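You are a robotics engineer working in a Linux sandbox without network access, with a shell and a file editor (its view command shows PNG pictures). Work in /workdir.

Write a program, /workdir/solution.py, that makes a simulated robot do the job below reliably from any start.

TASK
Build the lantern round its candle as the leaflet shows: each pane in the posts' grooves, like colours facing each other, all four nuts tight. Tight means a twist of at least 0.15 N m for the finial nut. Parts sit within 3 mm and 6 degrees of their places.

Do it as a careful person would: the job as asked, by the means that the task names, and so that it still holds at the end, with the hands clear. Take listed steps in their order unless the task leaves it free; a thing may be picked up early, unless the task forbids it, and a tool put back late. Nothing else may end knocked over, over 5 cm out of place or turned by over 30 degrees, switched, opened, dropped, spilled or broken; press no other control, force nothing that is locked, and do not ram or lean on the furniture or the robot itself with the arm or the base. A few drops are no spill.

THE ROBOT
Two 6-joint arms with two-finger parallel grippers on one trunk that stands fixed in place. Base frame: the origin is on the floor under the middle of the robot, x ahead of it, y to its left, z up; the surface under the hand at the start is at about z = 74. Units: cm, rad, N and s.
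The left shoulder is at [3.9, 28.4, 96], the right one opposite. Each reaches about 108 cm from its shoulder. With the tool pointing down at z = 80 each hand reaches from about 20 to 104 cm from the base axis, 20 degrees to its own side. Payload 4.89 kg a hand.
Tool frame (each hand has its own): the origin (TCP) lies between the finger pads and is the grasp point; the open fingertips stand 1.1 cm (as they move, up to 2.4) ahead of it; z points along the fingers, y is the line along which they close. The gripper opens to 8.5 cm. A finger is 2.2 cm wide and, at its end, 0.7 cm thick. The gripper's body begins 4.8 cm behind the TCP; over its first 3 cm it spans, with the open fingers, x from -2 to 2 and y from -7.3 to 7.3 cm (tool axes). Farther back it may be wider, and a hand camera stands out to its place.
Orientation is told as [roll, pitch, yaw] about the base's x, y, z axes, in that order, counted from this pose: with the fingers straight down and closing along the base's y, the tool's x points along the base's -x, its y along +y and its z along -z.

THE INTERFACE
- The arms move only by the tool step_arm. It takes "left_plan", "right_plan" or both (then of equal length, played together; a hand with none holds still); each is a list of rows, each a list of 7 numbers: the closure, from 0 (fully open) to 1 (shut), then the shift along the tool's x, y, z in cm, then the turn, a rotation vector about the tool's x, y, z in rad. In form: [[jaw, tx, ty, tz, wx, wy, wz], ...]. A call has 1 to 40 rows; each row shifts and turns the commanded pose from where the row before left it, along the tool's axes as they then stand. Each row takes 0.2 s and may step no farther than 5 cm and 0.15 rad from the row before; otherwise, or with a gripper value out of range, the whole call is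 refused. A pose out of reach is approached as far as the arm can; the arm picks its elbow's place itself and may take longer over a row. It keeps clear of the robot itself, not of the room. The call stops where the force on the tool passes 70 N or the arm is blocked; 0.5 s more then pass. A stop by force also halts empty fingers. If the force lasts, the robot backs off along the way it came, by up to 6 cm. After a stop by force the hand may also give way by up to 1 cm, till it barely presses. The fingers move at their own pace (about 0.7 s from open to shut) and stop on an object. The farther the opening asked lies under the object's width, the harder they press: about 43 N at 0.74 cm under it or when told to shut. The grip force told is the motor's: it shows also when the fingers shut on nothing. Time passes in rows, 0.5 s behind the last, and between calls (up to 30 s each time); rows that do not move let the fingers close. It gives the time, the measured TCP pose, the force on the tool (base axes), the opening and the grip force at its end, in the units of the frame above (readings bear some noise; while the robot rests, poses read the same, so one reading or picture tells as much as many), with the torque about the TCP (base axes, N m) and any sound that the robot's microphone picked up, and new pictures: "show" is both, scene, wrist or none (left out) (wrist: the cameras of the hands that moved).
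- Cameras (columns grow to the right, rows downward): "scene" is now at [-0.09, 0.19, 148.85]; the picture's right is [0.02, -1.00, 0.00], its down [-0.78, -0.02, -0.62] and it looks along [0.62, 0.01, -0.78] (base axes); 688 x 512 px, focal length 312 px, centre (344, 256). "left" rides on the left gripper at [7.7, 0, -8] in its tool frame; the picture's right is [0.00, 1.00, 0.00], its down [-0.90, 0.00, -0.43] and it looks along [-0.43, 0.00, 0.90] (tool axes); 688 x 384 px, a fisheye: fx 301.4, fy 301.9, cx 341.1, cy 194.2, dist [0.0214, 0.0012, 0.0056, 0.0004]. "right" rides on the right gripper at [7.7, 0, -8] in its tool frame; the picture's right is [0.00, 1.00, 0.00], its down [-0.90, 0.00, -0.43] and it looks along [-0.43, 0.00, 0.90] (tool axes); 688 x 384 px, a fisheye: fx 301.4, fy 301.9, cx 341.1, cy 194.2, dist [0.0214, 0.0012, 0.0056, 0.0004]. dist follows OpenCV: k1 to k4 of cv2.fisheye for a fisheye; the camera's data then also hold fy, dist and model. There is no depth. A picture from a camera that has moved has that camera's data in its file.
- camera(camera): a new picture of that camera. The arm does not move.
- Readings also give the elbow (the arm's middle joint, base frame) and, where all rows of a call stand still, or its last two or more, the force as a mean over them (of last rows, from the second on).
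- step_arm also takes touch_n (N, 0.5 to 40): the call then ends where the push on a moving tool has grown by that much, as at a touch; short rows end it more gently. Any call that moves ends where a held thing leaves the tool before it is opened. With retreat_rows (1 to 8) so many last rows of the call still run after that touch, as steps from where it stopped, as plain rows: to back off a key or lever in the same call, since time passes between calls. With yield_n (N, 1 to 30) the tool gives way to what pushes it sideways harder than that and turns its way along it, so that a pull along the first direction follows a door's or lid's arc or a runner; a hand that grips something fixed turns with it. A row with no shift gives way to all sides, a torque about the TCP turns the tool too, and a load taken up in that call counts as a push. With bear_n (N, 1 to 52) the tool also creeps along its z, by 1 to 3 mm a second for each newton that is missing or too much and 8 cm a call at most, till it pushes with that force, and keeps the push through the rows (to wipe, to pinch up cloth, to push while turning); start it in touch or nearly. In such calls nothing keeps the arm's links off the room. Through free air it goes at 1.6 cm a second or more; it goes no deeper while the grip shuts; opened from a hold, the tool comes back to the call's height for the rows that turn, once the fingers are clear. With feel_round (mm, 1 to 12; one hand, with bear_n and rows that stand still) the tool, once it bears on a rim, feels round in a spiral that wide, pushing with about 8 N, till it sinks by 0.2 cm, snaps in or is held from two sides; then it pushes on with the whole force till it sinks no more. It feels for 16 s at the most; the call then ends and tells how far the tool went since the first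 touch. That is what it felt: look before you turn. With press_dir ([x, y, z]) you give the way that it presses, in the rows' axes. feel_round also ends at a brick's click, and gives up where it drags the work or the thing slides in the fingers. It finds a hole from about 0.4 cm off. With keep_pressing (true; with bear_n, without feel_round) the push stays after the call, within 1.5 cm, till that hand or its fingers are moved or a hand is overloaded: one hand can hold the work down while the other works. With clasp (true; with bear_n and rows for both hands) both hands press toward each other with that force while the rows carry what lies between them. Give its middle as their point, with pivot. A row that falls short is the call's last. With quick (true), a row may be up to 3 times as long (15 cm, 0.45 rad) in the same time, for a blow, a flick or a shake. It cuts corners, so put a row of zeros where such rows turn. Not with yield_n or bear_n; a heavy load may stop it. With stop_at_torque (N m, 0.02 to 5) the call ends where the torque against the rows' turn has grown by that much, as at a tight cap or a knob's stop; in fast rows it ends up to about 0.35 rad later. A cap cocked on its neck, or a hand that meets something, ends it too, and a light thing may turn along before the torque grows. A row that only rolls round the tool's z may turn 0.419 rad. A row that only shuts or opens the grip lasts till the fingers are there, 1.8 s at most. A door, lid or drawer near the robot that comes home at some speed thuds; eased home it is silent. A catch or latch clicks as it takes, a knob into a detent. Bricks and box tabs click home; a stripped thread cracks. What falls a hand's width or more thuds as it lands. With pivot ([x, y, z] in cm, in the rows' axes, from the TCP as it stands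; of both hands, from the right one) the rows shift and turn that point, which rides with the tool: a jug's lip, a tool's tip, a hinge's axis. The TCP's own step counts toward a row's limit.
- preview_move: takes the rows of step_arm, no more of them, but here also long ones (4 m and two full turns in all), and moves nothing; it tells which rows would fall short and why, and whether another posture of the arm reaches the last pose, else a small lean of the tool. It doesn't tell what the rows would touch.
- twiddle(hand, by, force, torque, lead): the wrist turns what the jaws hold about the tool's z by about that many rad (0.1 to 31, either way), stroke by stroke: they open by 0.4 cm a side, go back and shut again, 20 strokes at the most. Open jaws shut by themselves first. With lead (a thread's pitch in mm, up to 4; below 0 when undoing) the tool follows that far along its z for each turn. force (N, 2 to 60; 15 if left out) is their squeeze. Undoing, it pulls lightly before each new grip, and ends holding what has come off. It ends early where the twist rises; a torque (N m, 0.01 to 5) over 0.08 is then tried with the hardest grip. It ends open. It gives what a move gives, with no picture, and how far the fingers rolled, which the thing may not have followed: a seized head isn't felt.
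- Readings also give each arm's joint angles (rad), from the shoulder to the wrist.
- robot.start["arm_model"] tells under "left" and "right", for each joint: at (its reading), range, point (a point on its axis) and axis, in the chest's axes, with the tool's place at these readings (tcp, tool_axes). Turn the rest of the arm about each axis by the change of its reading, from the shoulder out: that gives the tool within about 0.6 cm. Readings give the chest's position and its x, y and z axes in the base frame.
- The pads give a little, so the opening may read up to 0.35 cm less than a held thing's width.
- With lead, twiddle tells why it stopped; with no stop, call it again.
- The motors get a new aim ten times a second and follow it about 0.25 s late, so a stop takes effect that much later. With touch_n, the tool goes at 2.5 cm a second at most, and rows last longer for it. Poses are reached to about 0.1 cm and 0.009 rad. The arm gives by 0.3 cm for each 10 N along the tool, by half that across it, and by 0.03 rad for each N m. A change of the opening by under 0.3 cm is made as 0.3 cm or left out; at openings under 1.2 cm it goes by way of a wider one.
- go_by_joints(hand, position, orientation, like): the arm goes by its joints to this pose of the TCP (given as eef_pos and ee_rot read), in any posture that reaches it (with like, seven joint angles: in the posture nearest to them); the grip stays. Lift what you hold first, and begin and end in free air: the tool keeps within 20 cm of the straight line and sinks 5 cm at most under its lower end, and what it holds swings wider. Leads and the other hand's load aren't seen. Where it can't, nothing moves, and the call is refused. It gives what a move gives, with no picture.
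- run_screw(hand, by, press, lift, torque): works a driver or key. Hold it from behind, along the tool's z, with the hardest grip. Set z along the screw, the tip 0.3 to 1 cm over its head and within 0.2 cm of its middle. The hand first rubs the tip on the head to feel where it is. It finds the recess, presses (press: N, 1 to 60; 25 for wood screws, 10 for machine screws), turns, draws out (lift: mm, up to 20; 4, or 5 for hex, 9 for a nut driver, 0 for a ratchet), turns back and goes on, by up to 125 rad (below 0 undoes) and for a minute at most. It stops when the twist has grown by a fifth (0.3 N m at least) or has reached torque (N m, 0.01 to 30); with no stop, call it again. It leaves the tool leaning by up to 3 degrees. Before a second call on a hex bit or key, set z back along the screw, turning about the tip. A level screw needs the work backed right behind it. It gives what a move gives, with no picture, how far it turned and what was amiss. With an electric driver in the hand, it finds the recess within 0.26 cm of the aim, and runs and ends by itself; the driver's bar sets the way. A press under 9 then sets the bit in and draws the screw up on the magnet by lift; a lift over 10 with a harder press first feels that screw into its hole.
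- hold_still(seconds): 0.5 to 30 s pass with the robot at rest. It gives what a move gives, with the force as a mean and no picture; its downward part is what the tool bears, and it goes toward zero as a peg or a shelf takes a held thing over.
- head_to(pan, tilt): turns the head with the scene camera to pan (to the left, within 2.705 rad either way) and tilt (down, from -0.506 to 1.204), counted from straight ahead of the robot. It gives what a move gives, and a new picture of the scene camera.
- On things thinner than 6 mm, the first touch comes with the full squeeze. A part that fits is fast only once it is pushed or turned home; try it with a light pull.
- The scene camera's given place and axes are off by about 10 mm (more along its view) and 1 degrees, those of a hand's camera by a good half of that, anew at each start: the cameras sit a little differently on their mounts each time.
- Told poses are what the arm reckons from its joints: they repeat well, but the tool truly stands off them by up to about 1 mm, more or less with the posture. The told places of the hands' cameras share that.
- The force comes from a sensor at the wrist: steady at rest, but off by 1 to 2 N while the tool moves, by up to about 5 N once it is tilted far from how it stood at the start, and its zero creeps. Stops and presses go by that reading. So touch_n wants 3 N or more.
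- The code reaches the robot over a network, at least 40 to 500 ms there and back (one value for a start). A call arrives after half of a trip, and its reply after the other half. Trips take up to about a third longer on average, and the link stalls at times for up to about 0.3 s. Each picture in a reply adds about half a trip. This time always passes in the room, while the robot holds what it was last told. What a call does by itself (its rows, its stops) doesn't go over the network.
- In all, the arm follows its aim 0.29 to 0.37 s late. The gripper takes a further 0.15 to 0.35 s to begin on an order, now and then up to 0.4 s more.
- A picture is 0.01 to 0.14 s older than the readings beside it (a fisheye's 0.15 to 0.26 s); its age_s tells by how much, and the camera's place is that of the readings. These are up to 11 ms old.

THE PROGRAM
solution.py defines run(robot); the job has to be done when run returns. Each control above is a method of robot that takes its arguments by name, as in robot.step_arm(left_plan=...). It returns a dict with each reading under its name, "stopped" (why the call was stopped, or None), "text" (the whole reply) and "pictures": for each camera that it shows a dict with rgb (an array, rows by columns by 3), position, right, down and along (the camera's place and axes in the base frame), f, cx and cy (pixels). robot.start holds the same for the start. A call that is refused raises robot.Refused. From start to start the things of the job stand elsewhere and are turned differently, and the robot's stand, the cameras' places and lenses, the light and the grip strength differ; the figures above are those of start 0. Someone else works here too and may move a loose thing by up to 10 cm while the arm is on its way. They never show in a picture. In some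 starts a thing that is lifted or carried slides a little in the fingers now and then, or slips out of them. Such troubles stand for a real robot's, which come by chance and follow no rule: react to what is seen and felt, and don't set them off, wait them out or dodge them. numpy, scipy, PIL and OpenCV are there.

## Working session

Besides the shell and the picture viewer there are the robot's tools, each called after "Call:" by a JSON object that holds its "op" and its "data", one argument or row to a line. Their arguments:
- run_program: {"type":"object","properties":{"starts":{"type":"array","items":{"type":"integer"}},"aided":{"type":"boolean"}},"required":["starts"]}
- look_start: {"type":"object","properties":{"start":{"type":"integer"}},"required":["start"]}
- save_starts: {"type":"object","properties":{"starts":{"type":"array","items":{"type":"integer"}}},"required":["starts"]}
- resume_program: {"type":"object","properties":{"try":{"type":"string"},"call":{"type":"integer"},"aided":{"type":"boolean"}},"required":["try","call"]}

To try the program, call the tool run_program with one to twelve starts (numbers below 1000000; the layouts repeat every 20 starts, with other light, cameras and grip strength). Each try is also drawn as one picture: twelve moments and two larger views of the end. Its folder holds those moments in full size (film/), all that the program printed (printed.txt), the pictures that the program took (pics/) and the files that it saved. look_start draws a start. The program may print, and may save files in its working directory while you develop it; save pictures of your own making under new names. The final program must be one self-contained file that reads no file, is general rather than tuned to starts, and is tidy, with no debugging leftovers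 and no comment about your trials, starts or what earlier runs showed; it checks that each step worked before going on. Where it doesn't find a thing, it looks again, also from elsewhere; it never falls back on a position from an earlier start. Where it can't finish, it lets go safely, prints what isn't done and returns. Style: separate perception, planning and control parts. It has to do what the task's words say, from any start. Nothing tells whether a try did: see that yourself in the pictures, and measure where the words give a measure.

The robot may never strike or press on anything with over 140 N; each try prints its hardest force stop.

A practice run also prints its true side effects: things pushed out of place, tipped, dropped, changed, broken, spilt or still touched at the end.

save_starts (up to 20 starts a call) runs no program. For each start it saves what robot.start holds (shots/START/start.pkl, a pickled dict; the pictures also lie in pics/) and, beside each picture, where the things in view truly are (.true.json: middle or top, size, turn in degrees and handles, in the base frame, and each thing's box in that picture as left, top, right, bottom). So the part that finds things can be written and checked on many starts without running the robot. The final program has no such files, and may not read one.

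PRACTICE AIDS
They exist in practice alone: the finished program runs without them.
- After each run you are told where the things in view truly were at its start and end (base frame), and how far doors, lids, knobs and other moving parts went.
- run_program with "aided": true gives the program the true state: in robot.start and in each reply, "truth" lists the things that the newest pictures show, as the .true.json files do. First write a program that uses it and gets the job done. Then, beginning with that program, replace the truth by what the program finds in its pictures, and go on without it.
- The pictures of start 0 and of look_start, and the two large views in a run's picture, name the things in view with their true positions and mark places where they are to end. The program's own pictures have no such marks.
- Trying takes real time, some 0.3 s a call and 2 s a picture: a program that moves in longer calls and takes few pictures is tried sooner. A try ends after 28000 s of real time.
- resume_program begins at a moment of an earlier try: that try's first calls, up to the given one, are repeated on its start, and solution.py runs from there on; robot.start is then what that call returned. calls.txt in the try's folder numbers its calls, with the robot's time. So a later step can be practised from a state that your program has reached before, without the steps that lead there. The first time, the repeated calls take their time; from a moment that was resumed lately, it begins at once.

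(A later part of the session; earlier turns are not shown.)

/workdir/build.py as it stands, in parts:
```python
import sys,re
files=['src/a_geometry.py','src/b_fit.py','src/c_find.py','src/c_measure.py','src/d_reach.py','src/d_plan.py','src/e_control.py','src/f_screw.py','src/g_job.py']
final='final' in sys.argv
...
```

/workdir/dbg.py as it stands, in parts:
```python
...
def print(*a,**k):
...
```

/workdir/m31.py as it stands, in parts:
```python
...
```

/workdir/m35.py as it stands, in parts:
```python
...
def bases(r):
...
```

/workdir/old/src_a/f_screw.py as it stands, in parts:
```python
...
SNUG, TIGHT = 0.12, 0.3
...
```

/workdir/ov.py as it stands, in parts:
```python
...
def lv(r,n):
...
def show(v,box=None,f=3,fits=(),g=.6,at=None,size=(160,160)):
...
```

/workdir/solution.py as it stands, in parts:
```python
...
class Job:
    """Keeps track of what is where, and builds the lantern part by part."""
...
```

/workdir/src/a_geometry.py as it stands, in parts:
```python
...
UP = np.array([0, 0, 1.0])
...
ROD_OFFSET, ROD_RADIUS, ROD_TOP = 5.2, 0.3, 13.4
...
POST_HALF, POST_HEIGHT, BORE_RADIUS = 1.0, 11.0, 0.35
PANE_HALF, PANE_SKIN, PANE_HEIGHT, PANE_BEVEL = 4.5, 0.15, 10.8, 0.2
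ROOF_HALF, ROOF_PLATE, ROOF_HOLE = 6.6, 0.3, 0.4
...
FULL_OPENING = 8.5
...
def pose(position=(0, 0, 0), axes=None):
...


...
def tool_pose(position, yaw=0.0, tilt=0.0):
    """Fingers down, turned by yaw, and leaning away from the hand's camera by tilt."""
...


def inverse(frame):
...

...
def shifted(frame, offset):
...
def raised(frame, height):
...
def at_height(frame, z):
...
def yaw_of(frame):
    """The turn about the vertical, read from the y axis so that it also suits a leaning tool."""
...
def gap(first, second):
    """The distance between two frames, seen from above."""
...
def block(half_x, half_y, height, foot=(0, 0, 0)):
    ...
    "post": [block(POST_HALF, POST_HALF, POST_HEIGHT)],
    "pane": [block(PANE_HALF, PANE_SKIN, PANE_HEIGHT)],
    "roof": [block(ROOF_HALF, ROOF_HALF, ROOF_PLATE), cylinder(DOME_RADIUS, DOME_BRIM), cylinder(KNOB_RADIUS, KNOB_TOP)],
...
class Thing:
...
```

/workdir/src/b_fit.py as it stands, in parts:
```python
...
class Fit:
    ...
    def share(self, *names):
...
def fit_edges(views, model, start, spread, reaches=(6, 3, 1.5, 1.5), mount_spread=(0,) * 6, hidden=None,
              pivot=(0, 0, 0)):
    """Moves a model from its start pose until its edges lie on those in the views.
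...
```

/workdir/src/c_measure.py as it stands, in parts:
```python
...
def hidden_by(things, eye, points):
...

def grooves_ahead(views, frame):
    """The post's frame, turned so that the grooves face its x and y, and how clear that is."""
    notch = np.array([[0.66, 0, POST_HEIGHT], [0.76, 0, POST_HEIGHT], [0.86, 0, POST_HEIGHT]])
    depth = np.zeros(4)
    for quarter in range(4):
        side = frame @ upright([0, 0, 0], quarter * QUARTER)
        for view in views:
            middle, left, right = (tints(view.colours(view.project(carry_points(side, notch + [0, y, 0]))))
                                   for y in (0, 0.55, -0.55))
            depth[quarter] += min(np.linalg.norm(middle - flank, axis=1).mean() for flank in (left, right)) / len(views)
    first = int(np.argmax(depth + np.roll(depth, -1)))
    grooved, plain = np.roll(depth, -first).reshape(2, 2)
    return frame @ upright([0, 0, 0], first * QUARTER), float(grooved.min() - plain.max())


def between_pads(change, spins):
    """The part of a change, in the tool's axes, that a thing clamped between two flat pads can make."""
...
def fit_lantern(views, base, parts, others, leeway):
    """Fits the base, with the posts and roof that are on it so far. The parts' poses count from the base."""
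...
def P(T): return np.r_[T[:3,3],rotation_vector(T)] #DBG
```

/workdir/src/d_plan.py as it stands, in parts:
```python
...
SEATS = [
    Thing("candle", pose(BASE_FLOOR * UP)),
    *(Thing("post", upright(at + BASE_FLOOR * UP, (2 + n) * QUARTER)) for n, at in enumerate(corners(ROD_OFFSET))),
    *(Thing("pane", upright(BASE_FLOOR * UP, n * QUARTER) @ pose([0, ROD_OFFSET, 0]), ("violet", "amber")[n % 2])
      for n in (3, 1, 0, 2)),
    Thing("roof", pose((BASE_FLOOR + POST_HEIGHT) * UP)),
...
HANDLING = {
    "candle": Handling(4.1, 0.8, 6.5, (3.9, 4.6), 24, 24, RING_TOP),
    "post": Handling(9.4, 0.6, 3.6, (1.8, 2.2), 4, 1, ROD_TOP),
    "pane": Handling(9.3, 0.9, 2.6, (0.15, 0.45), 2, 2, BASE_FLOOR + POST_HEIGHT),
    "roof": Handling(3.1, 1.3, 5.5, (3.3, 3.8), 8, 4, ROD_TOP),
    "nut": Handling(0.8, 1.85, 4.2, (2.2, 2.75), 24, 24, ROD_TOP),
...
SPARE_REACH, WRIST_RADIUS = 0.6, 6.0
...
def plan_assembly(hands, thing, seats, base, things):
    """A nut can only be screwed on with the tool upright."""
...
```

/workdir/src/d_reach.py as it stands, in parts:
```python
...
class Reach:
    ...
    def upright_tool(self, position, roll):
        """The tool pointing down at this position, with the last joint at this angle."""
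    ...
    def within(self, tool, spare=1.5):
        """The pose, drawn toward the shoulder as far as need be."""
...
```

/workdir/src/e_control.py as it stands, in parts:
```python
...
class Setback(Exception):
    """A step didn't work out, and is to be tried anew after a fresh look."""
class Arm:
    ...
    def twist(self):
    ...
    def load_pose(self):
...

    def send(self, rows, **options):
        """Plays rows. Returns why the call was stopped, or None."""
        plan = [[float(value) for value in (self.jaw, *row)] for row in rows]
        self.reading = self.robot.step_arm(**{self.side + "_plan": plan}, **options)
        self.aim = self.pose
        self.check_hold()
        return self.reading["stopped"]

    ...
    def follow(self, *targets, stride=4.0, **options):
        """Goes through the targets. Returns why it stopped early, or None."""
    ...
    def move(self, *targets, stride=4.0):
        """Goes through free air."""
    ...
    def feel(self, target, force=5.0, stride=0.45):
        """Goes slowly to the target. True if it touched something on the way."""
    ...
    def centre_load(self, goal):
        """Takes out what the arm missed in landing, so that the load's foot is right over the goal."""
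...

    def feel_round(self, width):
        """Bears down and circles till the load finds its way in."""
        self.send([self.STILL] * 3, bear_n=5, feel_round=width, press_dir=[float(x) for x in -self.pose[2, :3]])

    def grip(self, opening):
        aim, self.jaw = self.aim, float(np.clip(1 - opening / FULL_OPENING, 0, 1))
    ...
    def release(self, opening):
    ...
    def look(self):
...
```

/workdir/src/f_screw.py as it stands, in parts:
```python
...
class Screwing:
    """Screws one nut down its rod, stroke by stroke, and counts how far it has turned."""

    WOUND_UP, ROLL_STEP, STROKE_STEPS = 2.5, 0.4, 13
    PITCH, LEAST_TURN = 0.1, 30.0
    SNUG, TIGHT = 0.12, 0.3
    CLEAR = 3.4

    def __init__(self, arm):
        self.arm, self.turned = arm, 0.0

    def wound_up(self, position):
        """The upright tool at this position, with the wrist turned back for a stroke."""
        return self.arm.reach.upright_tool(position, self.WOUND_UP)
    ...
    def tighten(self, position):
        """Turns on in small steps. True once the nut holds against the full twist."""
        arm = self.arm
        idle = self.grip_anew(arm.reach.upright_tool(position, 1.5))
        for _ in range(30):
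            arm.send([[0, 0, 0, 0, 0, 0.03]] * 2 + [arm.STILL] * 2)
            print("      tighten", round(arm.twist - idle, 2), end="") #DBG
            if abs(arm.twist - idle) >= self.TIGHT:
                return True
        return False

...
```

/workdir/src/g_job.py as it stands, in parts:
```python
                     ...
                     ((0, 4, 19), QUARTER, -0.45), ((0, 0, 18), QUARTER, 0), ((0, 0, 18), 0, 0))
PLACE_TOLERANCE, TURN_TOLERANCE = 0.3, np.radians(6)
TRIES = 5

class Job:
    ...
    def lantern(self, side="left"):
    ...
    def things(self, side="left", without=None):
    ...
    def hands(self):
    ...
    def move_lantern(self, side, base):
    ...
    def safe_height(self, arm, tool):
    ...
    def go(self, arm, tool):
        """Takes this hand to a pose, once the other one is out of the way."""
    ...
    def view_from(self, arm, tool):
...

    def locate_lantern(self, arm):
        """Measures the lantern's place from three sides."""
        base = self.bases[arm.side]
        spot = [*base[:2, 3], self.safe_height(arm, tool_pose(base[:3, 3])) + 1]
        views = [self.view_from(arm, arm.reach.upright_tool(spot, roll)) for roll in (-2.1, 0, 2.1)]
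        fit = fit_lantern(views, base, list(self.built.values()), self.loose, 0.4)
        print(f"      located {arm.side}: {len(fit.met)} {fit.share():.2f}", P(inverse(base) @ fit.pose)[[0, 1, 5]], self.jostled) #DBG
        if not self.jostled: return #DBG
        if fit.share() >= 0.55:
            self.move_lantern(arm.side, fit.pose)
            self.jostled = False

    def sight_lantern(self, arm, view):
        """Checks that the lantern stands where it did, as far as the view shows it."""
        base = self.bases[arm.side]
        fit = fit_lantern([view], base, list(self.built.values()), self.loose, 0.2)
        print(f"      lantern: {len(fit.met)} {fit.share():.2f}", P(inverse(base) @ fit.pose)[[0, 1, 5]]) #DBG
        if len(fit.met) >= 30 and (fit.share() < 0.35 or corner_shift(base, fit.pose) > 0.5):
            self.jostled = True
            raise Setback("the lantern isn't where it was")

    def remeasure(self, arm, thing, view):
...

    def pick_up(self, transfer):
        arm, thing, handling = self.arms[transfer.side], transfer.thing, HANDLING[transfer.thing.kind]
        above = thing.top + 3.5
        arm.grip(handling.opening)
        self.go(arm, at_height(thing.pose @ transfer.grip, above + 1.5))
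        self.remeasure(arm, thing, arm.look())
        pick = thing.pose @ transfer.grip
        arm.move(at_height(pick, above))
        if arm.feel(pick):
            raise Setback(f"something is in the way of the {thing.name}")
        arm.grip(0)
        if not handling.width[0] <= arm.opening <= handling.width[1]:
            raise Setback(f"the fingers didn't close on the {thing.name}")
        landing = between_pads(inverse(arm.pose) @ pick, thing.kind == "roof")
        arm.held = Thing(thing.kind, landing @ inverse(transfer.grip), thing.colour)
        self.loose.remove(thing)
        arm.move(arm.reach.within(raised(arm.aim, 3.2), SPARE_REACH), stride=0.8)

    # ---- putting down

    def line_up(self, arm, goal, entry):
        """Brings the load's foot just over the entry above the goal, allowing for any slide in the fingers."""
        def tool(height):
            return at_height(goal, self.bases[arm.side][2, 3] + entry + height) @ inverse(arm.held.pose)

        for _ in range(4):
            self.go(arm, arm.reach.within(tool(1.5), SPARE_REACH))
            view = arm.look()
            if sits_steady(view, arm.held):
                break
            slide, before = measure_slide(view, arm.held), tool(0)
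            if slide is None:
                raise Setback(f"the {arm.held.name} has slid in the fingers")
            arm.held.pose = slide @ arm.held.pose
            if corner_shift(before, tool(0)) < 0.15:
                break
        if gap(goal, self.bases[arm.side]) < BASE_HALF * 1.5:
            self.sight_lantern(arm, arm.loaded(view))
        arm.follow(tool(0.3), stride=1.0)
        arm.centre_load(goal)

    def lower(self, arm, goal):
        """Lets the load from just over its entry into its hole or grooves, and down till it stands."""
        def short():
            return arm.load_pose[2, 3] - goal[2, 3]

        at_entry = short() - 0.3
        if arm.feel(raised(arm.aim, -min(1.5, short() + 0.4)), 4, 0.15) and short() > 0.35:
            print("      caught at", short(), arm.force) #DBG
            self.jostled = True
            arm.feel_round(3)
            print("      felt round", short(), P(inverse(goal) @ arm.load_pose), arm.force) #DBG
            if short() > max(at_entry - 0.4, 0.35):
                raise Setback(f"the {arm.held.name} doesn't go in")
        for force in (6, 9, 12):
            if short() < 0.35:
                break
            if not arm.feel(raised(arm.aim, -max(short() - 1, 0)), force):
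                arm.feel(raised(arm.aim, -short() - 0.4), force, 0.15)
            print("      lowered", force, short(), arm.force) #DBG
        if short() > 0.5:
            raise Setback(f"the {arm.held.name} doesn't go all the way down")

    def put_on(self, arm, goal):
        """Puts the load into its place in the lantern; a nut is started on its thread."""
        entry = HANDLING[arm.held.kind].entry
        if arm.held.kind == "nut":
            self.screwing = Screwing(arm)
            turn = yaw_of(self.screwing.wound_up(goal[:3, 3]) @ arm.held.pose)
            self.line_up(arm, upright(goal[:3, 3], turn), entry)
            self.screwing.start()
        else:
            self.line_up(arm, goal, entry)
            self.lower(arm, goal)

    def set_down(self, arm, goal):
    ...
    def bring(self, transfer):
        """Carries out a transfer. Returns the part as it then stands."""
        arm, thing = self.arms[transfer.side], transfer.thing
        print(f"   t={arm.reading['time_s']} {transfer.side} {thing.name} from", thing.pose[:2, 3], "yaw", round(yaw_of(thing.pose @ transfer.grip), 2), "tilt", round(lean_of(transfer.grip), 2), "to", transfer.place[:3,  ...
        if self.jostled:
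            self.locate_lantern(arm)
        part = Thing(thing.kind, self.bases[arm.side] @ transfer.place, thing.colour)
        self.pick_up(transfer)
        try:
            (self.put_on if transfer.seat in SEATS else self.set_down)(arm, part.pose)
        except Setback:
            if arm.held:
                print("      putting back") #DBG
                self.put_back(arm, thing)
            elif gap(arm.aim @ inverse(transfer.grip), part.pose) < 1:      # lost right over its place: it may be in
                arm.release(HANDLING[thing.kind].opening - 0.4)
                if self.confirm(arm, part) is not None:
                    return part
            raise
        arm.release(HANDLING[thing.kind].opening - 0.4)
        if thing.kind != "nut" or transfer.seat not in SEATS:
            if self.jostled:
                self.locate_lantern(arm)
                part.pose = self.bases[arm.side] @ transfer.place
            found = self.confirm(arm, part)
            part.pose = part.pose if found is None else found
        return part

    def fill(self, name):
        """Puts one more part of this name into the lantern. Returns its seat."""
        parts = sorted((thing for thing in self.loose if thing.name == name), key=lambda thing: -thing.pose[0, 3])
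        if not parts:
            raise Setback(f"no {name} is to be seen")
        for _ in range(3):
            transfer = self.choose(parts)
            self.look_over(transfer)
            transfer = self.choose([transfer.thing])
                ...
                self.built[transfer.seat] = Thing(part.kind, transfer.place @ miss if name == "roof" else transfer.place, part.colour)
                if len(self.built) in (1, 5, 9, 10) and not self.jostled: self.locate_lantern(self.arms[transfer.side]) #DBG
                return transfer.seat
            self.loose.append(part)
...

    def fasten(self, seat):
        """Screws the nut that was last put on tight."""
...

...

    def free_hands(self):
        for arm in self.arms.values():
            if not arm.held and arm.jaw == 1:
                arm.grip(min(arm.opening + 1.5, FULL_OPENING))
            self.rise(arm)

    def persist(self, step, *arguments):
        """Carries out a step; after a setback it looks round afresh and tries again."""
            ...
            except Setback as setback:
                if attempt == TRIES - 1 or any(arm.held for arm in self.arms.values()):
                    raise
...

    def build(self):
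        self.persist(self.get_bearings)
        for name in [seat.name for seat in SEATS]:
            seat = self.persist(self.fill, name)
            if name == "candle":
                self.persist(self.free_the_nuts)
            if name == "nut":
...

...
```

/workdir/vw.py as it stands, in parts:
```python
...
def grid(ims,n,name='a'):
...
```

```bash
cd /workdir && grep -n -B4 "left the" runs/*/log.txt runs/01[0-7]*/printed.txt 2>/dev/null | cut -c1-200 | head -60; grep -n "LESS_BLUE\|YELLOW" src/*.py | cut -c1-140; cat src/c_find.py
```

```text
runs/019_start7/log.txt-159-      seated [-0.098 -0.07   0.    -0.    -0.    -2.356]
runs/019_start7/log.txt-160-   [view 100 t=1220 look_over]      standing nut: 0.80 1.00 [0.141 0.01  0.    0.    0.    0.   ]
runs/019_start7/log.txt-161-   t=1219.7 right nut from [65.891 -0.74 ] yaw 1.83 tilt 0.0 to [-5.2  5.2 12.5]
runs/019_start7/log.txt-162-   [view 101 t=1227 pick_up]      standing nut: 0.67 0.95 [-0.024 -0.056  0.     0.     0.     0.   ]
runs/019_start7/log.txt:163:Looking again: the nut left the right hand.
--
runs/019_start8/log.txt-41-   [view 39 t=296 look_over]      standing post: 0.92 0.79 [ 0.227  0.267  0.     0.     0.    -0.003]
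runs/019_start8/log.txt-42-      grooves 0.48
runs/019_start8/log.txt-43-   t=295.6 left post from [75.176 36.825] yaw -1.42 tilt 0.0 to [-5.2 -5.2  1.2]
runs/019_start8/log.txt-44-   [view 40 t=299 pick_up]      standing post: 0.98 0.82 [0.001 0.004 0.    0.    0.    0.006]
runs/019_start8/log.txt:45:Looking again: the post left the left hand.
--
runs/020_start8/log.txt-169-      turned 38.26499999999999
runs/020_start8/log.txt-170-   [view 106 t=1181 look_over]      standing nut: 1.00 [-0.089  0.148  0.   ]
runs/020_start8/log.txt-171-   t=1181.4 left nut from [44.661 10.148] yaw -0.0 tilt 0.0 to [ 5.2 -5.2 12.5]
runs/020_start8/log.txt-172-   [view 107 t=1187 pick_up]      standing nut: 0.83 [ 0.015 -0.009  0.   ]
runs/020_start8/log.txt:173:Looking again: the nut left the left hand.
--
runs/010_start4/printed.txt-47-stroke 1 tcp [60.84 -2.67 90.17] rot [0.003, -0.002, -1.982] F [0.4 1.4 2.3] M [-0.04, 0.02, 0.01] w 2.56 42.7 t 557.6 
runs/010_start4/printed.txt-48-stroke 2 tcp [60.88 -2.68 90.05] rot [0.004, -0.007, -1.981] F [-0.3  1.   2.4] M [-0.11, -0.08, 0.01] w 2.43 42.9 t 569.6 
runs/010_start4/printed.txt-49-stroke 3 tcp [60.85 -2.69 89.71] rot [0.002, -0.009, -1.977] F [-0.5  0.1  2.7] M [0.02, -0.05, 0.0] w 0.0 33.3 t 580.2 
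runs/010_start4/printed.txt-50-stroke 4 tcp [60.8  -2.69 89.74] rot [0.002, 0.0, 2.674] F [ 0.9  0.3 -0.2] M [-0.05, 0.11, 0.08] w 0.0 33.4 t 588.5 stopped in row 3 (right hand): the held 
runs/010_start4/printed.txt:51:stopped in row 3 (right hand): the held thing left the tool; the commanded pose is now the measured one
--
runs/011_start4/printed.txt-9-    L.move(raised(f.pose@G,15)); v=L.look()
runs/011_start4/printed.txt-10-    ~~~~~~^^^^^^^^^^^^^^^^^^^^^
runs/011_start4/printed.txt-11-  File "solution.py", line 510, in move
runs/011_start4/printed.txt-12-    raise Setback(f"the {self.side} hand was stopped: {stopped}")
runs/011_start4/printed.txt:13:<run_path>.Setback: the left hand was stopped: stopped in row 5 (left hand): the held thing left the tool; the commanded pose is now the measured one
--
runs/012_start4/printed.txt-66-   [view 30 t=462 run]
runs/012_start4/printed.txt-67-roof held 4.6 tcp [48.78 20.86 78.69] rot [-0.002, -0.002, -0.073] F [-0.15 -0.14  0.96] M [0.19, -0.06, -0.01] w 3.58 41.8 t 469.1 
runs/012_start4/printed.txt-68-   [view 31 t=325 run]
runs/012_start4/printed.txt-69-lifted tcp [48.79 20.85 89.23] rot [-0.002, 0.0, -0.073] F [ 0.1 -0.4 -0.8] M [0.07, 0.01, -0.02] w 0.0 26.2 t 470.9 stopped in row 5 (left hand): the held t
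runs/012_start4/printed.txt:70:   TEXT ["left joints allow a turn about the tool's z of: [3.142, -2.967]", 'stopped in row 5 (left hand): the held thing left the tool; the commanded pose is now the me
src/b_fit.py:77:LESS_BLUE = np.array([0.3, 0.0, -0.95])
src/b_fit.py:78:YELLOW = np.array([0.41, 0.41, -0.82])
src/b_fit.py:202:    edges.circle("foot", UP * 0, NUT_RADIUS, LESS_BLUE, 60, eye, 1)
src/b_fit.py:203:    edges.circle("collar", UP * NUT_COLLAR, NUT_RADIUS, YELLOW, 60, eye, -1)
from b_fit import *
# =============================================================================
# Perception: finding the parts on the table
# =============================================================================

CELL = 0.25
GRID_X, GRID_Y = np.arange(26, 122, CELL), np.arange(-58, 58, CELL)
GRID = np.stack(np.meshgrid(GRID_X, GRID_Y, indexing="ij"), -1)
MATERIALS = ("wood", "timber", "iron", "brass", "amber", "violet", "wax", "paper")


def tints(rgb):
    """Redness, blueness and lightness on a log scale, so that light and colour cast only shift them."""
    red, green, blue = np.moveaxis(np.log(np.maximum(rgb, 0) + 6), -1, 0)
    return np.stack([red - green, blue - green, green], -1)


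def wood_tint(views, table):
    """The table's redness and blueness in one camera's views."""
    spots = np.insert(GRID[48:260:6, 70:400:6].reshape(-1, 2), 2, table, axis=1)
    seen = [tints(view.colours(view.project(spots[view.sees(spots)]))) for view in views]
    return np.median(np.concatenate(seen), 0)[:2]


def ramp(values, low, high):
    return np.clip((values - low) / (high - low), 0, 1)


def materials(view):
    """For each pixel, how much it looks like each material, and whether it shows the table's things at all."""
    red, blue, light = np.moveaxis(tints(cv2.GaussianBlur(view.rgb, (0, 0), 1.0)) - [*view.wood, 0], -1, 0)
    pixels = np.stack(np.meshgrid(np.arange(0, red.shape[1], 2), np.arange(0, red.shape[0], 2)), -1)
    valid = view.sees((view.eye + 30 * view.rays(pixels)).reshape(-1, 3)).reshape(pixels.shape[:2])
    valid = cv2.erode(cv2.resize(valid.astype(np.uint8), red.shape[::-1]), np.ones((7, 7))) > 0
    bare = valid & (np.abs(red) < 0.04) & (np.abs(blue) < 0.06)
    light = light - np.median(light[bare if bare.sum() > 2000 else valid])
    orange = red - 0.1 + 0.17 * blue
    grey = ramp(blue, 0.12, 0.19) * ramp(red, 0.04, -0.04)
    dark = ramp(blue, 0.0, 0.07) * ramp(red, 0.07, 0.02)
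    found = {
        "wood": ramp(np.abs(red), 0.09, 0.05) * ramp(np.abs(blue), 0.13, 0.08) * ramp(light, -0.7, -0.5),
        "timber": ramp(red, 0.04, 0.08) * ramp(np.abs(blue + 0.1), 0.28, 0.2) * ramp(light, -0.15, -0.3),
        "iron": np.maximum(grey * ramp(light, -0.2, -0.4), dark * ramp(light, -0.7, -0.9)),
        "brass": ramp(blue, -0.18, -0.32) * ramp(orange, 0.03, -0.02),
        "amber": ramp(blue, -0.22, -0.38) * ramp(orange, 0.02, 0.08),
        "violet": ramp(blue, 0.2, 0.4) * ramp(red, 0.03, 0.1),
        "wax": ramp(blue - red, 0.11, 0.17) * ramp(blue - red, 0.32, 0.26) * ramp(light, -0.1, 0.1),
        "paper": ramp(blue - red, 0.22, 0.3) * ramp(red, 0.04, -0.04) * ramp(light, -0.3, -0.1),
    }
    return [(layer * valid).astype(np.float32) for layer in (*(found[name] for name in MATERIALS), valid)]


class Evidence:
    """What a set of views tells about each spot above the table."""

    def __init__(self, views, table):
        self.views, self.table = views, table
        self.layers = [materials(view) for view in views]
        self.sums = {}

    def votes(self, height):
        """For each material, the weight of the views that show it at this height; under "all", of all views."""
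        if height not in self.sums:
            points = np.insert(GRID, 2, self.table + height, axis=2)
            total = 0
            for view, layers in zip(self.views, self.layers):
                pixels = view.project(points).astype(np.float32)
                way = view.eye - points
                weight = (np.maximum(way[..., 2], 0) / np.linalg.norm(way, axis=-1)) ** 3
                total = total + weight * np.array([cv2.remap(layer, pixels, None, cv2.INTER_LINEAR) for layer in layers])
            self.sums[height] = dict(zip((*MATERIALS, "all"), total.astype(np.float32)))
        return self.sums[height]

    def share(self, material, height):
        votes = self.votes(height)
        return votes[material] / (votes["all"] + 0.1)

    def outline(self, height, *names, against=("wood", "paper")):
        """Where the materials show and next to no view sees what lies beneath."""
        seen, bare = (sum(self.votes(height)[name] for name in group) for group in (names, against))
        return seen / (seen + 2.5 * bare + 0.1)


def stencil(half, yaw=0.0, radius=0.0, middle=(0, 0)):
    """A rounded rectangle as an averaging kernel for maps of the grid."""
    size = int((np.hypot(*half) + radius + np.hypot(*middle)) / CELL) + 1
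    cells = np.stack(np.mgrid[-size:size + 1, -size:size + 1], -1) * CELL
    beyond = np.maximum(np.abs(cells @ rotation([0, 0, yaw])[:2, :2] - middle) - half, 0)
    return ramp(np.linalg.norm(beyond, axis=-1), radius + CELL, radius).astype(np.float32)


def mean_under(layer, kernel):
    return cv2.filter2D(layer, -1, kernel / kernel.sum(), borderType=cv2.BORDER_CONSTANT)


def standing_out(layer, half, yaw=0.0, radius=0.0, rim=1.5):
    """For each spot, by how much the layer is higher within the outline than in a rim round it."""
    inner, outer = stencil(half, yaw, radius), stencil(half, yaw, radius + rim)
    inside, whole = mean_under(layer, inner), mean_under(layer, outer)
    return (inside - whole) * outer.sum() / (outer.sum() - inner.sum())


class Finder:
    """Picks things out of the evidence one by one; what is found hides its ground from later searches."""

    def __init__(self, evidence):
        self.share, self.outline, self.table = evidence.share, evidence.outline, evidence.table
        count, patches, areas, _ = cv2.connectedComponentsWithStats((self.share("wood", 0) > 0.8).astype(np.uint8))
        self.free = np.zeros(GRID.shape[:2], np.uint8)
        if count > 1:
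            bare = patches == 1 + areas[1:, cv2.CC_STAT_AREA].argmax()
            cv2.fillConvexPoly(self.free, cv2.convexHull(np.argwhere(bare)[:, ::-1]), 1)
        self.top = GRID[cv2.erode(self.free, np.ones((65, 65))) > 0]

    def best(self, merit, yaws=(0.0,), foot=0.0):
        """The highest merit among the free spots and the yaws, and the pose that has it."""
        maps = np.array([merit(yaw) * self.free for yaw in yaws])
        turn, row, column = np.unravel_index(maps.argmax(), maps.shape)
        return float(maps[turn, row, column]), upright([*GRID[row, column], self.table + foot], yaws[turn])

    def cover(self, frame, half, radius):
        self.free[Solid(frame, half, 1, radius).distance(np.insert(GRID, 2, frame[2, 3] + 0.5, axis=2)) < 0] = 0

    def leaflet(self):
        paper = self.outline(0.3, "paper", against=("wood",))

        def merit(yaw):
            strip, apron = stencil((1, LEAFLET_HALF), yaw, 0, (1, 0)), stencil((1, LEAFLET_HALF), yaw, 0, (-1, 0))
            ends = sum(stencil((1, 2), yaw, 0, (1, side * (LEAFLET_HALF + 2))) for side in (-1, 1))
            return mean_under(paper, strip) - mean_under(paper, apron) - 0.5 * mean_under(paper, ends)

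        merit, frame = self.best(merit, np.radians(np.arange(-30, 31, 1.5)))
        if merit < 0.45:
            return []
        self.cover(frame @ pose([30, 0, 0]), (30, LEAFLET_HALF), 0.3)
        return [Thing("leaflet", frame)]

    def plates(self, kinds):
        """The wide things. The surest goes first, since they resemble each other."""
        iron, timber = self.outline(1.0, "iron"), self.outline(1.6, "timber")
        filled = self.outline(2.2, "timber", "amber", "violet")
        knob = mean_under(self.share("brass", KNOB_TOP), stencil((0, 0), 0, 1.2))
        signs = {"base": (iron, -knob, QUARTER), "roof": (iron, knob - 1, QUARTER),
                 "board": (timber, 0, QUARTER), "rack": (filled, 0, np.pi)}

        def search(kind):
            layer, bonus, period = signs[kind]
            return self.best(lambda yaw: standing_out(layer, SHAPES[kind][0].half, yaw) + 0.5 * bonus,
                             np.arange(-period / 2, period / 2, np.radians(3)))

        things = []
        for kind in sorted(kinds, key=lambda kind: -search(kind)[0]):
            merit, frame = search(kind)
            print(kind, round(merit, 2)) #DBG
            if merit > 0.3:
                things.append(Thing(kind, frame))
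                self.cover(frame, SHAPES[kind][0].half, 0.5)
        return things

    def small_things(self, kind, count, layer, half, radius):
        """Up to so many things of this outline."""
        yaws = np.arange(6) * QUARTER / 6 if half else (0.0,)
        merits = {yaw: standing_out(layer, (half, half), yaw, radius, 1.0) for yaw in yaws}
        things = []
        for _ in range(count):
            merit, frame = self.best(merits.get, yaws)
            print(kind, round(merit, 2), end="; ") #DBG
            if merit < 0.45:
                break
            things.append(Thing(kind, frame))
            self.cover(frame, (0, 0), 2 * (half + radius))
        return things

    def along(self, layer, points):
        return resample(layer, (points[:, 1::-1] - GRID[0, 0, ::-1]) / CELL).mean()

    def posts(self, board):
        """The posts on the board's pegs."""
        column = mean_under(np.min([self.share("iron", height) for height in (5, 8.5, 12)], 0), stencil((0, 0), 0, 0.5))
        column = cv2.dilate(column, np.ones((5, 5)))
        frames = [raised(board.pose @ pose(peg), BOARD_TOP) for peg in corners(PEG_OFFSET)]
        print("posts", [round(float(self.along(column, frame[None, :3, 3])), 2) for frame in frames]) #DBG
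        return [Thing("post", frame) for frame in frames if self.along(column, frame[None, :3, 3]) > 0.45]

    def panes(self, rack):
        """The panes in the rack's slots."""
        things, line = [], np.outer(np.linspace(-3, 3, 13), [1, 0, 0])

        def merit(colour, offsets):
            return self.along(self.share(colour, PANE_HEIGHT - 0.3), carry_points(rack.pose, offsets))

        for slot in RACK_SLOTS:
            best, colour, y = max((merit(colour, line + [0, y, 0]), colour, y)
                                  for colour in ("amber", "violet") for y in slot + np.arange(-0.8, 0.81, 0.1))
            print("pane", colour, round(float(best), 2), round(y - slot, 1), end="; ") #DBG
            if best > 0.7:
                ends = np.outer(np.linspace(-0.8, 0, 5), [1, 0, 0]) + [PANE_HALF, 0, 0]
                x = max(np.arange(-2, 2.01, 0.1), key=lambda x: sum(
                    merit(colour, side * ends + [x, y, 0]) - merit(colour, side * (ends + [1, 0, 0]) + [x, y, 0])
                    for side in (-1, 1)))
                print(round(x, 1), end="; ") #DBG
                things.append(Thing("pane", rack.pose @ pose([x, y, RACK_FLOOR]), colour))
        return things

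    def base(self, roofed=False):
        """Roughly where the lantern stands, or None."""
        self.leaflet()
        if roofed:
            height = BASE_FLOOR + POST_HEIGHT + ROOF_PLATE
            layer = self.outline(height, "iron", "brass")
            merit, frame = self.best(lambda yaw: standing_out(layer, SHAPES["roof"][0].half, yaw),
                                     np.arange(-QUARTER / 2, QUARTER / 2, np.radians(3)))
            return frame if merit > 0.3 else None
        return next((thing.pose for thing in self.plates(["base", "roof"]) if thing.kind == "base"), None)

    def all_round(self, base, wanted):
        """Everything that stands beside the lantern; wanted tells how many of each kind there should be."""
        self.cover(base, SHAPES["base"][0].half, 0.5)
        things = self.leaflet() + self.plates(["board", "rack"] + ["roof"] * wanted["roof"])
        posts = [post for board in things if board.kind == "board" for post in self.posts(board)]
        column = np.min([self.outline(height, "iron", "timber") for height in (2, 5, 8, 10.5)], 0)
        things += posts + self.small_things("post", wanted["post"] - len(posts), column, POST_HALF - 0.1, 0)
        things += [pane for rack in things if rack.kind == "rack" for pane in self.panes(rack)]
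        things += self.small_things("candle", wanted["candle"], self.share("wax", CANDLE_HEIGHT), 0, CANDLE_RADIUS - 0.1)
        return things + self.small_things("nut", wanted["nut"], self.outline(NUT_COLLAR, "brass"), 0, NUT_RADIUS - 0.1)
```

```bash
cd /workdir && for d in 019_start7 019_start8 020_start8; do grep -n -B3 "left the tool" runs/$d/calls.txt | cut -c1-260; echo; done; head -3 runs/020_start8/calls.txt | cut -c1-200; sed -n 45,60p runs/019_start8/log.txt | cut -c1-400
```

```text
1 1.0 s step_arm
2 5.0 s step_arm
3 6.5 s step_arm
Looking again: the post left the left hand.
      resurvey left 0.8227236099919419 [ 0.004  0.008  0.     0.     0.    -0.003]
      resurvey right 0.7805325987144169 [-0.007 -0.124  0.     0.     0.    -0.007]
board 0.82
roof 0.78
rack 0.55
posts [0.0, 0.0, 0.0, 0.64]
pane violet 0.98 -0.2; pane violet 0.99 -0.0; pane amber 0.98 -0.4; pane amber 0.96 -0.3; candle 0.09; nut 0.79; nut 0.78; nut 0.78; nut 0.77; nut 0.14; 
      stock [('leaflet', 85.8, 6.0), ('board', 72.5, 32.8), ('roof', 45.0, 32.8), ('rack', 74.5, -12.0), ('post', 76.3, 30.0), ('violet pane', 70.9, -17.0), ('violet pane', 73.3, -13.6), ('amber pane', 75.4, -10.7), ('amber pane', 77.9, -7.4), ('nut', 44.8, 10.0), ('nut', 47.5, -17.8), ('nut', 57.0, -8.8), ('nut', 48.5, -3.2)]
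   [view 53 t=385 look_over]      standing post: 0.96 0.57 [ 0.035  0.312  0.     0.     0.    -0.006]
      grooves 0.87
   t=385.4 left post from [76.261 30.32 ] yaw -1.42 tilt 0.0 to [-5.2 -5.2  1.2]
   [view 54 t=388 pick_up]      standing post: 0.95 0.55 [ 0.016 -0.005  0.     0.     0.     0.006]
   [view 55 t=404 line_up]      held post: 0.88 0.90 [-0.02  -0.052  0.031 -0.006 -0.002  0.001] [-0.172 -0.055  0.175 -0.006  0.007  0.001]
      lantern: 241 0.78 [-0.004 -0.035  0.003]
   [view 56 t=406 line_up]      held post: 0.87 0.88 [-0.009 -0.049  0.014 -0.005  0.     0.002] [-0.164 -0.061  0.153 -0.006  0.012  0.001]
```

```bash
cd /workdir && awk '$2>=297 && $2<=320' runs/019_start8/calls.txt | tr '\n' ';'; echo; awk '$2>=1185 && $2<=1205' runs/020_start8/calls.txt | tr '\n' ';'; echo; awk '$2>=1225 && $2<=1245' runs/019_start7/calls.txt | tr '\n' ';'; echo; awk '$2>=708 && $2<=726' runs/020_start10/calls.txt | tr '\n' ';'; grep -n "Looking\|Stopping" runs/019_*/log.txt runs/018*/log.txt | cut -c1-120; cat > m40.py <<'E'
from ov import *
ims=[show(lv((19,8),n),f=1,g=.8) for n in (41,42,47,48,49,50)]
grid(ims,2)
E
python3 m40.py
```

```text
131 297.2 s step_arm;132 298.7 s step_arm;133 298.9 s camera;134 300.5 s step_arm;135 304.0 s step_arm;136 305.6 s step_arm;137 307.8 s step_arm;138 311.2 s step_arm;139 312.6 s step_arm;140 314.1 s step_arm;141 315.5 s step_arm;142 317.6 s step_arm;
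554 1187.2 s step_arm;555 1187.4 s camera;556 1189.0 s step_arm;557 1191.6 s step_arm;558 1193.9 s step_arm;559 1196.1 s step_arm;560 1198.1 s step_arm;561 1199.5 s step_arm;562 1200.9 s step_arm;563 1202.4 s step_arm;564 1204.2 s step_arm;
521 1227.0 s step_arm;522 1227.5 s camera;523 1229.5 s step_arm;524 1232.4 s step_arm;525 1234.7 s step_arm;526 1236.5 s step_arm;527 1238.2 s step_arm;528 1240.0 s step_arm;529 1243.9 s step_arm;
338 708.4 s step_arm;339 708.5 s camera;340 709.9 s step_arm;341 712.5 s step_arm;342 713.8 s step_arm;343 716.0 s step_arm;344 723.1 s step_arm;345 723.2 s camera;346 724.9 s step_arm;runs/019_start1/log.txt:165:Looking again: the nut isn't where it was seen.
runs/019_start2/log.txt:27:Looking again: the nut isn't where it was seen.
runs/019_start2/log.txt:37:Looking again: the nut isn't where it was seen.
runs/019_start3/log.txt:26:Looking again: the candle doesn't go in.
runs/019_start3/log.txt:93:Looking again: the amber pane isn't where it was seen.
runs/019_start3/log.txt:105:Looking again: the amber pane isn't where it was seen.
runs/019_start3/log.txt:115:Looking again: the amber pane isn't where it was seen.
runs/019_start3/log.txt:127:Looking again: the amber pane isn't where it was seen.
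runs/019_start3/log.txt:137:Looking again: the amber pane isn't where it was seen.
runs/019_start3/log.txt:149:Stopping: the amber pane isn't where it was seen. Not in place: amber pane, amber pane, viol
runs/019_start4/log.txt:26:Looking again: the candle doesn't go in.
runs/019_start4/log.txt:96:Looking again: the amber pane isn't where it was seen.
runs/019_start4/log.txt:106:Looking again: the amber pane isn't where it was seen.
runs/019_start4/log.txt:116:Looking again: the amber pane isn't where it was seen.
runs/019_start4/log.txt:126:Looking again: the amber pane isn't where it was seen.
runs/019_start4/log.txt:136:Looking again: the amber pane isn't where it was seen.
runs/019_start4/log.txt:146:Stopping: the amber pane isn't where it was seen. Not in place: amber pane, amber pane, viol
runs/019_start5/log.txt:52:Looking again: no hand can get at the post.
runs/019_start5/log.txt:63:Looking again: no hand can get at the post.
runs/019_start5/log.txt:74:Looking again: no hand can get at the post.
runs/019_start5/log.txt:85:Looking again: no hand can get at the post.
runs/019_start5/log.txt:96:Looking again: no hand can get at the post.
runs/019_start5/log.txt:107:Stopping: no hand can get at the post. Not in place: post, amber pane, amber pane, violet pa
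runs/019_start6/log.txt:73:Looking again: the amber pane isn't where it was seen.
runs/019_start6/log.txt:94:Looking again: the amber pane isn't where it was seen.
runs/019_start6/log.txt:113:Looking again: the violet pane isn't where it was seen.
runs/019_start6/log.txt:123:Looking again: the violet pane isn't where it was seen.
runs/019_start6/log.txt:135:Looking again: the violet pane isn't where it was seen.
runs/019_start6/log.txt:145:Looking again: the violet pane isn't where it was seen.
runs/019_start6/log.txt:157:Looking again: the violet pane isn't where it was seen.
runs/019_start6/log.txt:167:Stopping: the violet pane isn't where it was seen. Not in place: violet pane, violet pane, r
runs/019_start7/log.txt:94:Looking again: the violet pane isn't where it was seen.
runs/019_start7/log.txt:163:Looking again: the nut left the right hand.
runs/019_start8/log.txt:45:Looking again: the post left the left hand.
runs/019_start8/log.txt:64:Looking again: no post is to be seen.
runs/019_start8/log.txt:73:Looking again: no post is to be seen.
runs/019_start8/log.txt:82:Looking again: no post is to be seen.
runs/019_start8/log.txt:91:Looking again: no post is to be seen.
runs/019_start8/log.txt:100:Looking again: no post is to be seen.
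runs/019_start8/log.txt:109:Stopping: no post is to be seen. Not in place: post, amber pane, amber pane, violet pane, vigrep: runs/018*/log.txt: No such file or directory
```

```bash
cd /workdir && python3 - <<'E'
def sub(p,a,b,n=1):
    s=open(p).read(); assert s.count(a)>=1,(p,a); open(p,'w').write(s.replace(a,b))
sub('src/b_fit.py','YELLOW = np.array([0.41, 0.41, -0.82])','YELLOW = np.array([0.35, 0.2, -0.91])')
# tighten
sub('src/f_screw.py','SNUG, TIGHT = 0.12, 0.3','SNUG, TIGHT, TIGHT_ENOUGH = 0.12, 0.3, 0.22')
sub('src/f_screw.py','''"""Turns on in small steps. True once the nut holds against the full twist."""''','''"""Turns on in small steps. True once the nut holds against the twist; pads that slip round it give less."""''')
sub('src/f_screw.py','for _ in range(30):','for step in range(30):')
sub('src/f_screw.py','>= self.TIGHT:','>= (self.TIGHT if step < 14 else self.TIGHT_ENOUGH):')
# hop search
sub('src/e_control.py','''    def feel_round(self, width):
        """Bears down and circles till the load finds its way in."""
        self.send([self.STILL] * 3, bear_n=5, feel_round=width, press_dir=[float(x) for x in -self.pose[2, :3]])

''','')
s=open('src/g_job.py').read()
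a=s.index('    def lower(self'); b=s.index('    def put_on(self')
s=s[:a]+'''    def enter(self, arm, goal):
        """Dips the load's foot from just over its entry into its hole or grooves, trying spot after spot round the goal."""
        top, start = arm.aim[2, 3], arm.height_over(goal)
        for x, y in ENTRY_SPOTS:
            arm.centre_load(goal @ pose([x, y, 0]))
            if not arm.feel(raised(arm.aim, -min(1.5, start + 0.4)), 4, 0.15) or arm.height_over(goal) < max(start - 1, 0.35):
                return
            print("      caught at", x, y, arm.height_over(goal), arm.force) #DBG
            self.jostled = True
            arm.follow(at_height(arm.aim, top))
        raise Setback(f"the {arm.held.name} doesn't go in")

    def lower(self, arm, goal):
        """Lets the load down its rod or grooves till it stands."""
        for force in (6, 9, 12):
            if arm.height_over(goal) < 0.35:
                break
            if not arm.feel(raised(arm.aim, -max(arm.height_over(goal) - 1, 0)), force):
                arm.feel(raised(arm.aim, -arm.height_over(goal) - 0.4), force, 0.15)
            print("      lowered", force, round(arm.height_over(goal), 2), arm.force) #DBG
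        if arm.height_over(goal) > 0.5:
            raise Setback(f"the {arm.held.name} doesn't go all the way down")

'''+s[b:]
s=s.replace('''            self.line_up(arm, goal, entry)
            self.lower(arm, goal)''','''            self.line_up(arm, goal, entry)
            self.enter(arm, goal)
            self.lower(arm, goal)''')
s=s.replace('''PLACE_TOLERANCE, TURN_TOLERANCE = 0.3, np.radians(6)
''','''ENTRY_SPOTS = sorted(((0.12 * (n + m % 2 / 2), 0.09 * m) for n in range(-3, 3) for m in range(-2, 3)),
                     key=lambda spot: np.hypot(spot[0], 1.5 * spot[1]))[:19]
PLACE_TOLERANCE, TURN_TOLERANCE = 0.3, np.radians(4)
''')
a=s.index('    def locate_lantern(self'); b=s.index('    def sight_lantern(self')
s=s[:a]+'''    def locate_lantern(self, arm):
        """Measures the lantern's place from three sides. Returns the views."""
        base = self.bases[arm.side]
        spot = [*base[:2, 3], self.safe_height(arm, tool_pose(base[:3, 3])) + 1]
        views = [self.view_from(arm, arm.reach.upright_tool(spot, roll)) for roll in (-2.1, 0, 2.1)]
        fit = fit_lantern(views, base, list(self.built.values()), self.loose, 0.4)
        print(f"      located {arm.side}: {len(fit.met)} {fit.share():.2f}", P(inverse(base) @ fit.pose)[[0, 1, 5]], self.jostled) #DBG
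        if fit.share() >= 0.55:
            self.move_lantern(arm.side, fit.pose)
            self.jostled = False
        return views

'''+s[b:]
s=s.replace('''                if len(self.built) in (1, 5, 9, 10) and not self.jostled: self.locate_lantern(self.arms[transfer.side]) #DBG
''','')
s=s.replace('''    def fasten(self, seat):''','''    def turn_post(self, post, turn):
        """Turns a post of the lantern a little, by shifting a pane that stands in its groove."""
        seat = min((seat for seat in self.built if seat.kind == "pane"), key=lambda seat: gap(seat.pose, post.pose))
        base = self.bases["left"]
        pane = Thing("pane", base @ seat.pose, seat.colour)
        others = [thing for thing in self.things() if thing.kind != "pane" or gap(thing.pose, pane.pose) > 1]
        transfer = plan_assembly(self.hands(), pane, [seat], base, others)
        if transfer is None:
            raise Setback("no hand can square the post")
        arm = self.arms[transfer.side]
        goal = self.bases[arm.side] @ seat.pose
        push = np.cross(np.sign(turn) * UP, goal[:3, 3] - (self.bases[arm.side] @ post.pose)[:3, 3]) / ROD_OFFSET
        arm.grip(HANDLING["pane"].opening)
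        self.go(arm, raised(goal @ transfer.grip, 5))
        self.take(arm, Thing("pane", goal, seat.colour), transfer.grip)
        arm.centre_load(shifted(goal, GROOVE_PLAY * push))
        arm.centre_load(goal)
        arm.release(HANDLING["pane"].opening - 0.4)

    def square_posts(self):
        """Checks that the panes have left the posts square, and sets them right if not."""
        arm, posts = self.arms["right"], [seat for seat in SEATS if seat.kind == "post"]
        for _ in range(5):
            views = self.locate_lantern(arm)
            turns = {post: measure_turn(views, self.bases[arm.side] @ post.pose, self.lantern(arm.side)) for post in posts}
            print("      turns", np.degrees(list(turns.values()))) #DBG
            worst = max(posts, key=lambda post: abs(turns[post]))
            if abs(turns[worst]) < TURN_TOLERANCE:
                return
            self.turn_post(worst, -turns[worst])
        print("A post stays a little out of square.")

    def fasten(self, seat):''')
a=s.index('    def pick_up(self'); b=s.index('    # ---- putting down')
s=s[:a]+'''    def take(self, arm, thing, grip):
        """Comes down on the thing with open fingers and grips it."""
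        pick, handling = thing.pose @ grip, HANDLING[thing.kind]
        arm.move(at_height(pick, thing.top + 3.5))
        if arm.feel(pick):
            raise Setback(f"something is in the way of the {thing.name}")
        arm.grip(0)
        if not handling.width[0] <= arm.opening <= handling.width[1]:
            raise Setback(f"the fingers didn't close on the {thing.name}")
        landing = between_pads(inverse(arm.pose) @ pick, thing.kind == "roof")
        arm.held = Thing(thing.kind, landing @ inverse(grip), thing.colour)

    def pick_up(self, transfer):
        arm, thing = self.arms[transfer.side], transfer.thing
        arm.grip(HANDLING[thing.kind].opening)
        self.go(arm, at_height(thing.pose @ transfer.grip, thing.top + 5))
        self.remeasure(arm, thing, arm.look())
        self.take(arm, thing, transfer.grip)
        self.loose.remove(thing)
        arm.move(arm.reach.within(raised(arm.aim, 3.2), SPARE_REACH), stride=0.8)

'''+s[b:]
s=s.replace('''        for name in [seat.name for seat in SEATS]:
            seat = self.persist(self.fill, name)''','''        for name in [seat.name for seat in SEATS]:
            if name == "roof":
                self.persist(self.square_posts)
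            seat = self.persist(self.fill, name)''')
s=s.replace('''            if not arm.held and arm.jaw == 1:
                arm.grip(min(arm.opening + 1.5, FULL_OPENING))''','''            if arm.held:
                arm.feel(at_height(arm.aim, self.table), 4)
            if arm.jaw == 1:
                arm.release(min(arm.opening + 1.5, FULL_OPENING))''')
s=s.replace('''    def free_hands(self):
''','''    def free_hands(self):
        """Opens and raises the hands; what one still holds is first stood on whatever lies below it."""
''')
s=s.replace("if attempt == TRIES - 1 or any(arm.held for arm in self.arms.values()):","if attempt == TRIES - 1:")
s=s.replace('''        arm.follow(tool(0.3), stride=1.0)
        arm.centre_load(goal)
''','''        arm.follow(tool(0.3), stride=1.0)
        arm.centre_load(goal)
''')
open('src/g_job.py','w').write(s)
sub('src/e_control.py','''    def send(self, rows''','''    def height_over(self, goal):
        """How far the load's foot is above the goal."""
        return self.load_pose[2, 3] - goal[2, 3]

    def send(self, rows''')
sub('src/a_geometry.py','PANE_HALF, PANE_SKIN','GROOVE_PLAY = 0.11\nPANE_HALF, PANE_SKIN')
sub('src/c_measure.py','''def grooves_ahead(''','''def measure_turn(views, post, things):
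    """By how much a post that stands among the things is turned from this pose."""
    others = [thing for thing in things if thing.kind != "post" or gap(thing.pose, post) > 1]
    fit = fit_edges(views, post_edges, post, (0.06, 0.06, 0, 0, 0, 0.15),
                    hidden=lambda view, points: hidden_by(others, view.eye, points))
    return yaw_of(inverse(post) @ fit.pose)


def grooves_ahead(''')
E
grep -n "GROOVE_PLAY" src/*.py; python3 -c "
import numpy as np
print(np.round(sorted(((0.12 * (n + m % 2 / 2), 0.09 * m) for n in range(-3, 3) for m in range(-2, 3)),key=lambda spot: np.hypot(spot[0], 1.5 * spot[1]))[:19],2).tolist())"; cat build.py
```

```text
src/a_geometry.py:28:GROOVE_PLAY = 0.11
src/a_geometry.py:179:    "pane": [block(GROOVE_PLAY = 0.11
src/g_job.py:378:        arm.centre_load(shifted(goal, GROOVE_PLAY * push))
[[0.0, 0.0], [-0.12, 0.0], [0.12, 0.0], [-0.06, -0.09], [-0.06, 0.09], [0.06, -0.09], [0.06, 0.09], [-0.18, -0.09], [-0.18, 0.09], [0.18, -0.09], [0.18, 0.09], [-0.24, 0.0], [0.24, 0.0], [0.0, -0.18], [0.0, 0.18], [-0.12, -0.18], [-0.12, 0.18], [0.12, -0.18], [0.12, 0.18]]
import sys,re
files=['src/a_geometry.py','src/b_fit.py','src/c_find.py','src/c_measure.py','src/d_reach.py','src/d_plan.py','src/e_control.py','src/f_screw.py','src/g_job.py']
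final='final' in sys.argv
if not final: files+=['dbg.py']+sys.argv[1:]
out=[]
for f in files:
    s=open(f).read()
    s=re.sub(r'^from [a-z]_\w+ import \*\n','',s,flags=re.M)
    if final: s=re.sub(r'^.*#DBG\n?','',s,flags=re.M)
    out.append(s.strip('\n'))
open('/workdir/solution.py','w').write('\n\n\n'.join(out)+'\n')
```

```bash
cd /workdir && python3 - <<'E'
p='src/a_geometry.py'; s=open(p).read()
s=s.replace('block(GROOVE_PLAY = 0.11\nPANE_HALF','block(PANE_HALF'); open(p,'w').write(s)
E
cat > t_twist.py <<'E'
_sq=Job.square_posts
def _sq2(self):
    global GROOVE_PLAY
    if int(abs(self.arms['left'].robot.start['left_eef_pos'][0])*100)%3==0 and not hasattr(self,'_tw'):
        self._tw=1; GROOVE_PLAY=0.22; print('FORCED TWIST')
        self.turn_post(SEATS[1+int(abs(self.arms['left'].robot.start['left_eef_pos'][1])*100)%4],1); GROOVE_PLAY=0.11
    return _sq(self)
Job.square_posts=_sq2
E
python3 build.py t_twist.py && python3 -m pyflakes solution.py | head; python3 -c "
import solution" && python3 m31.py 2>&1 | tail -5
```

```text
post left True [5.2 5.2 1.2] 0.0 0.1
post left True [5.2 5.2 1.2] 0.0 0.1
post left True [5.2 5.2 1.2] 0.0 0.1
amber pane right True [ 5.2 -0.   1.2] 0.0 0.1
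nut right True [ 5.2  5.2 12.5] 0.0 0.5
python3.13: No module named pyflakes
```

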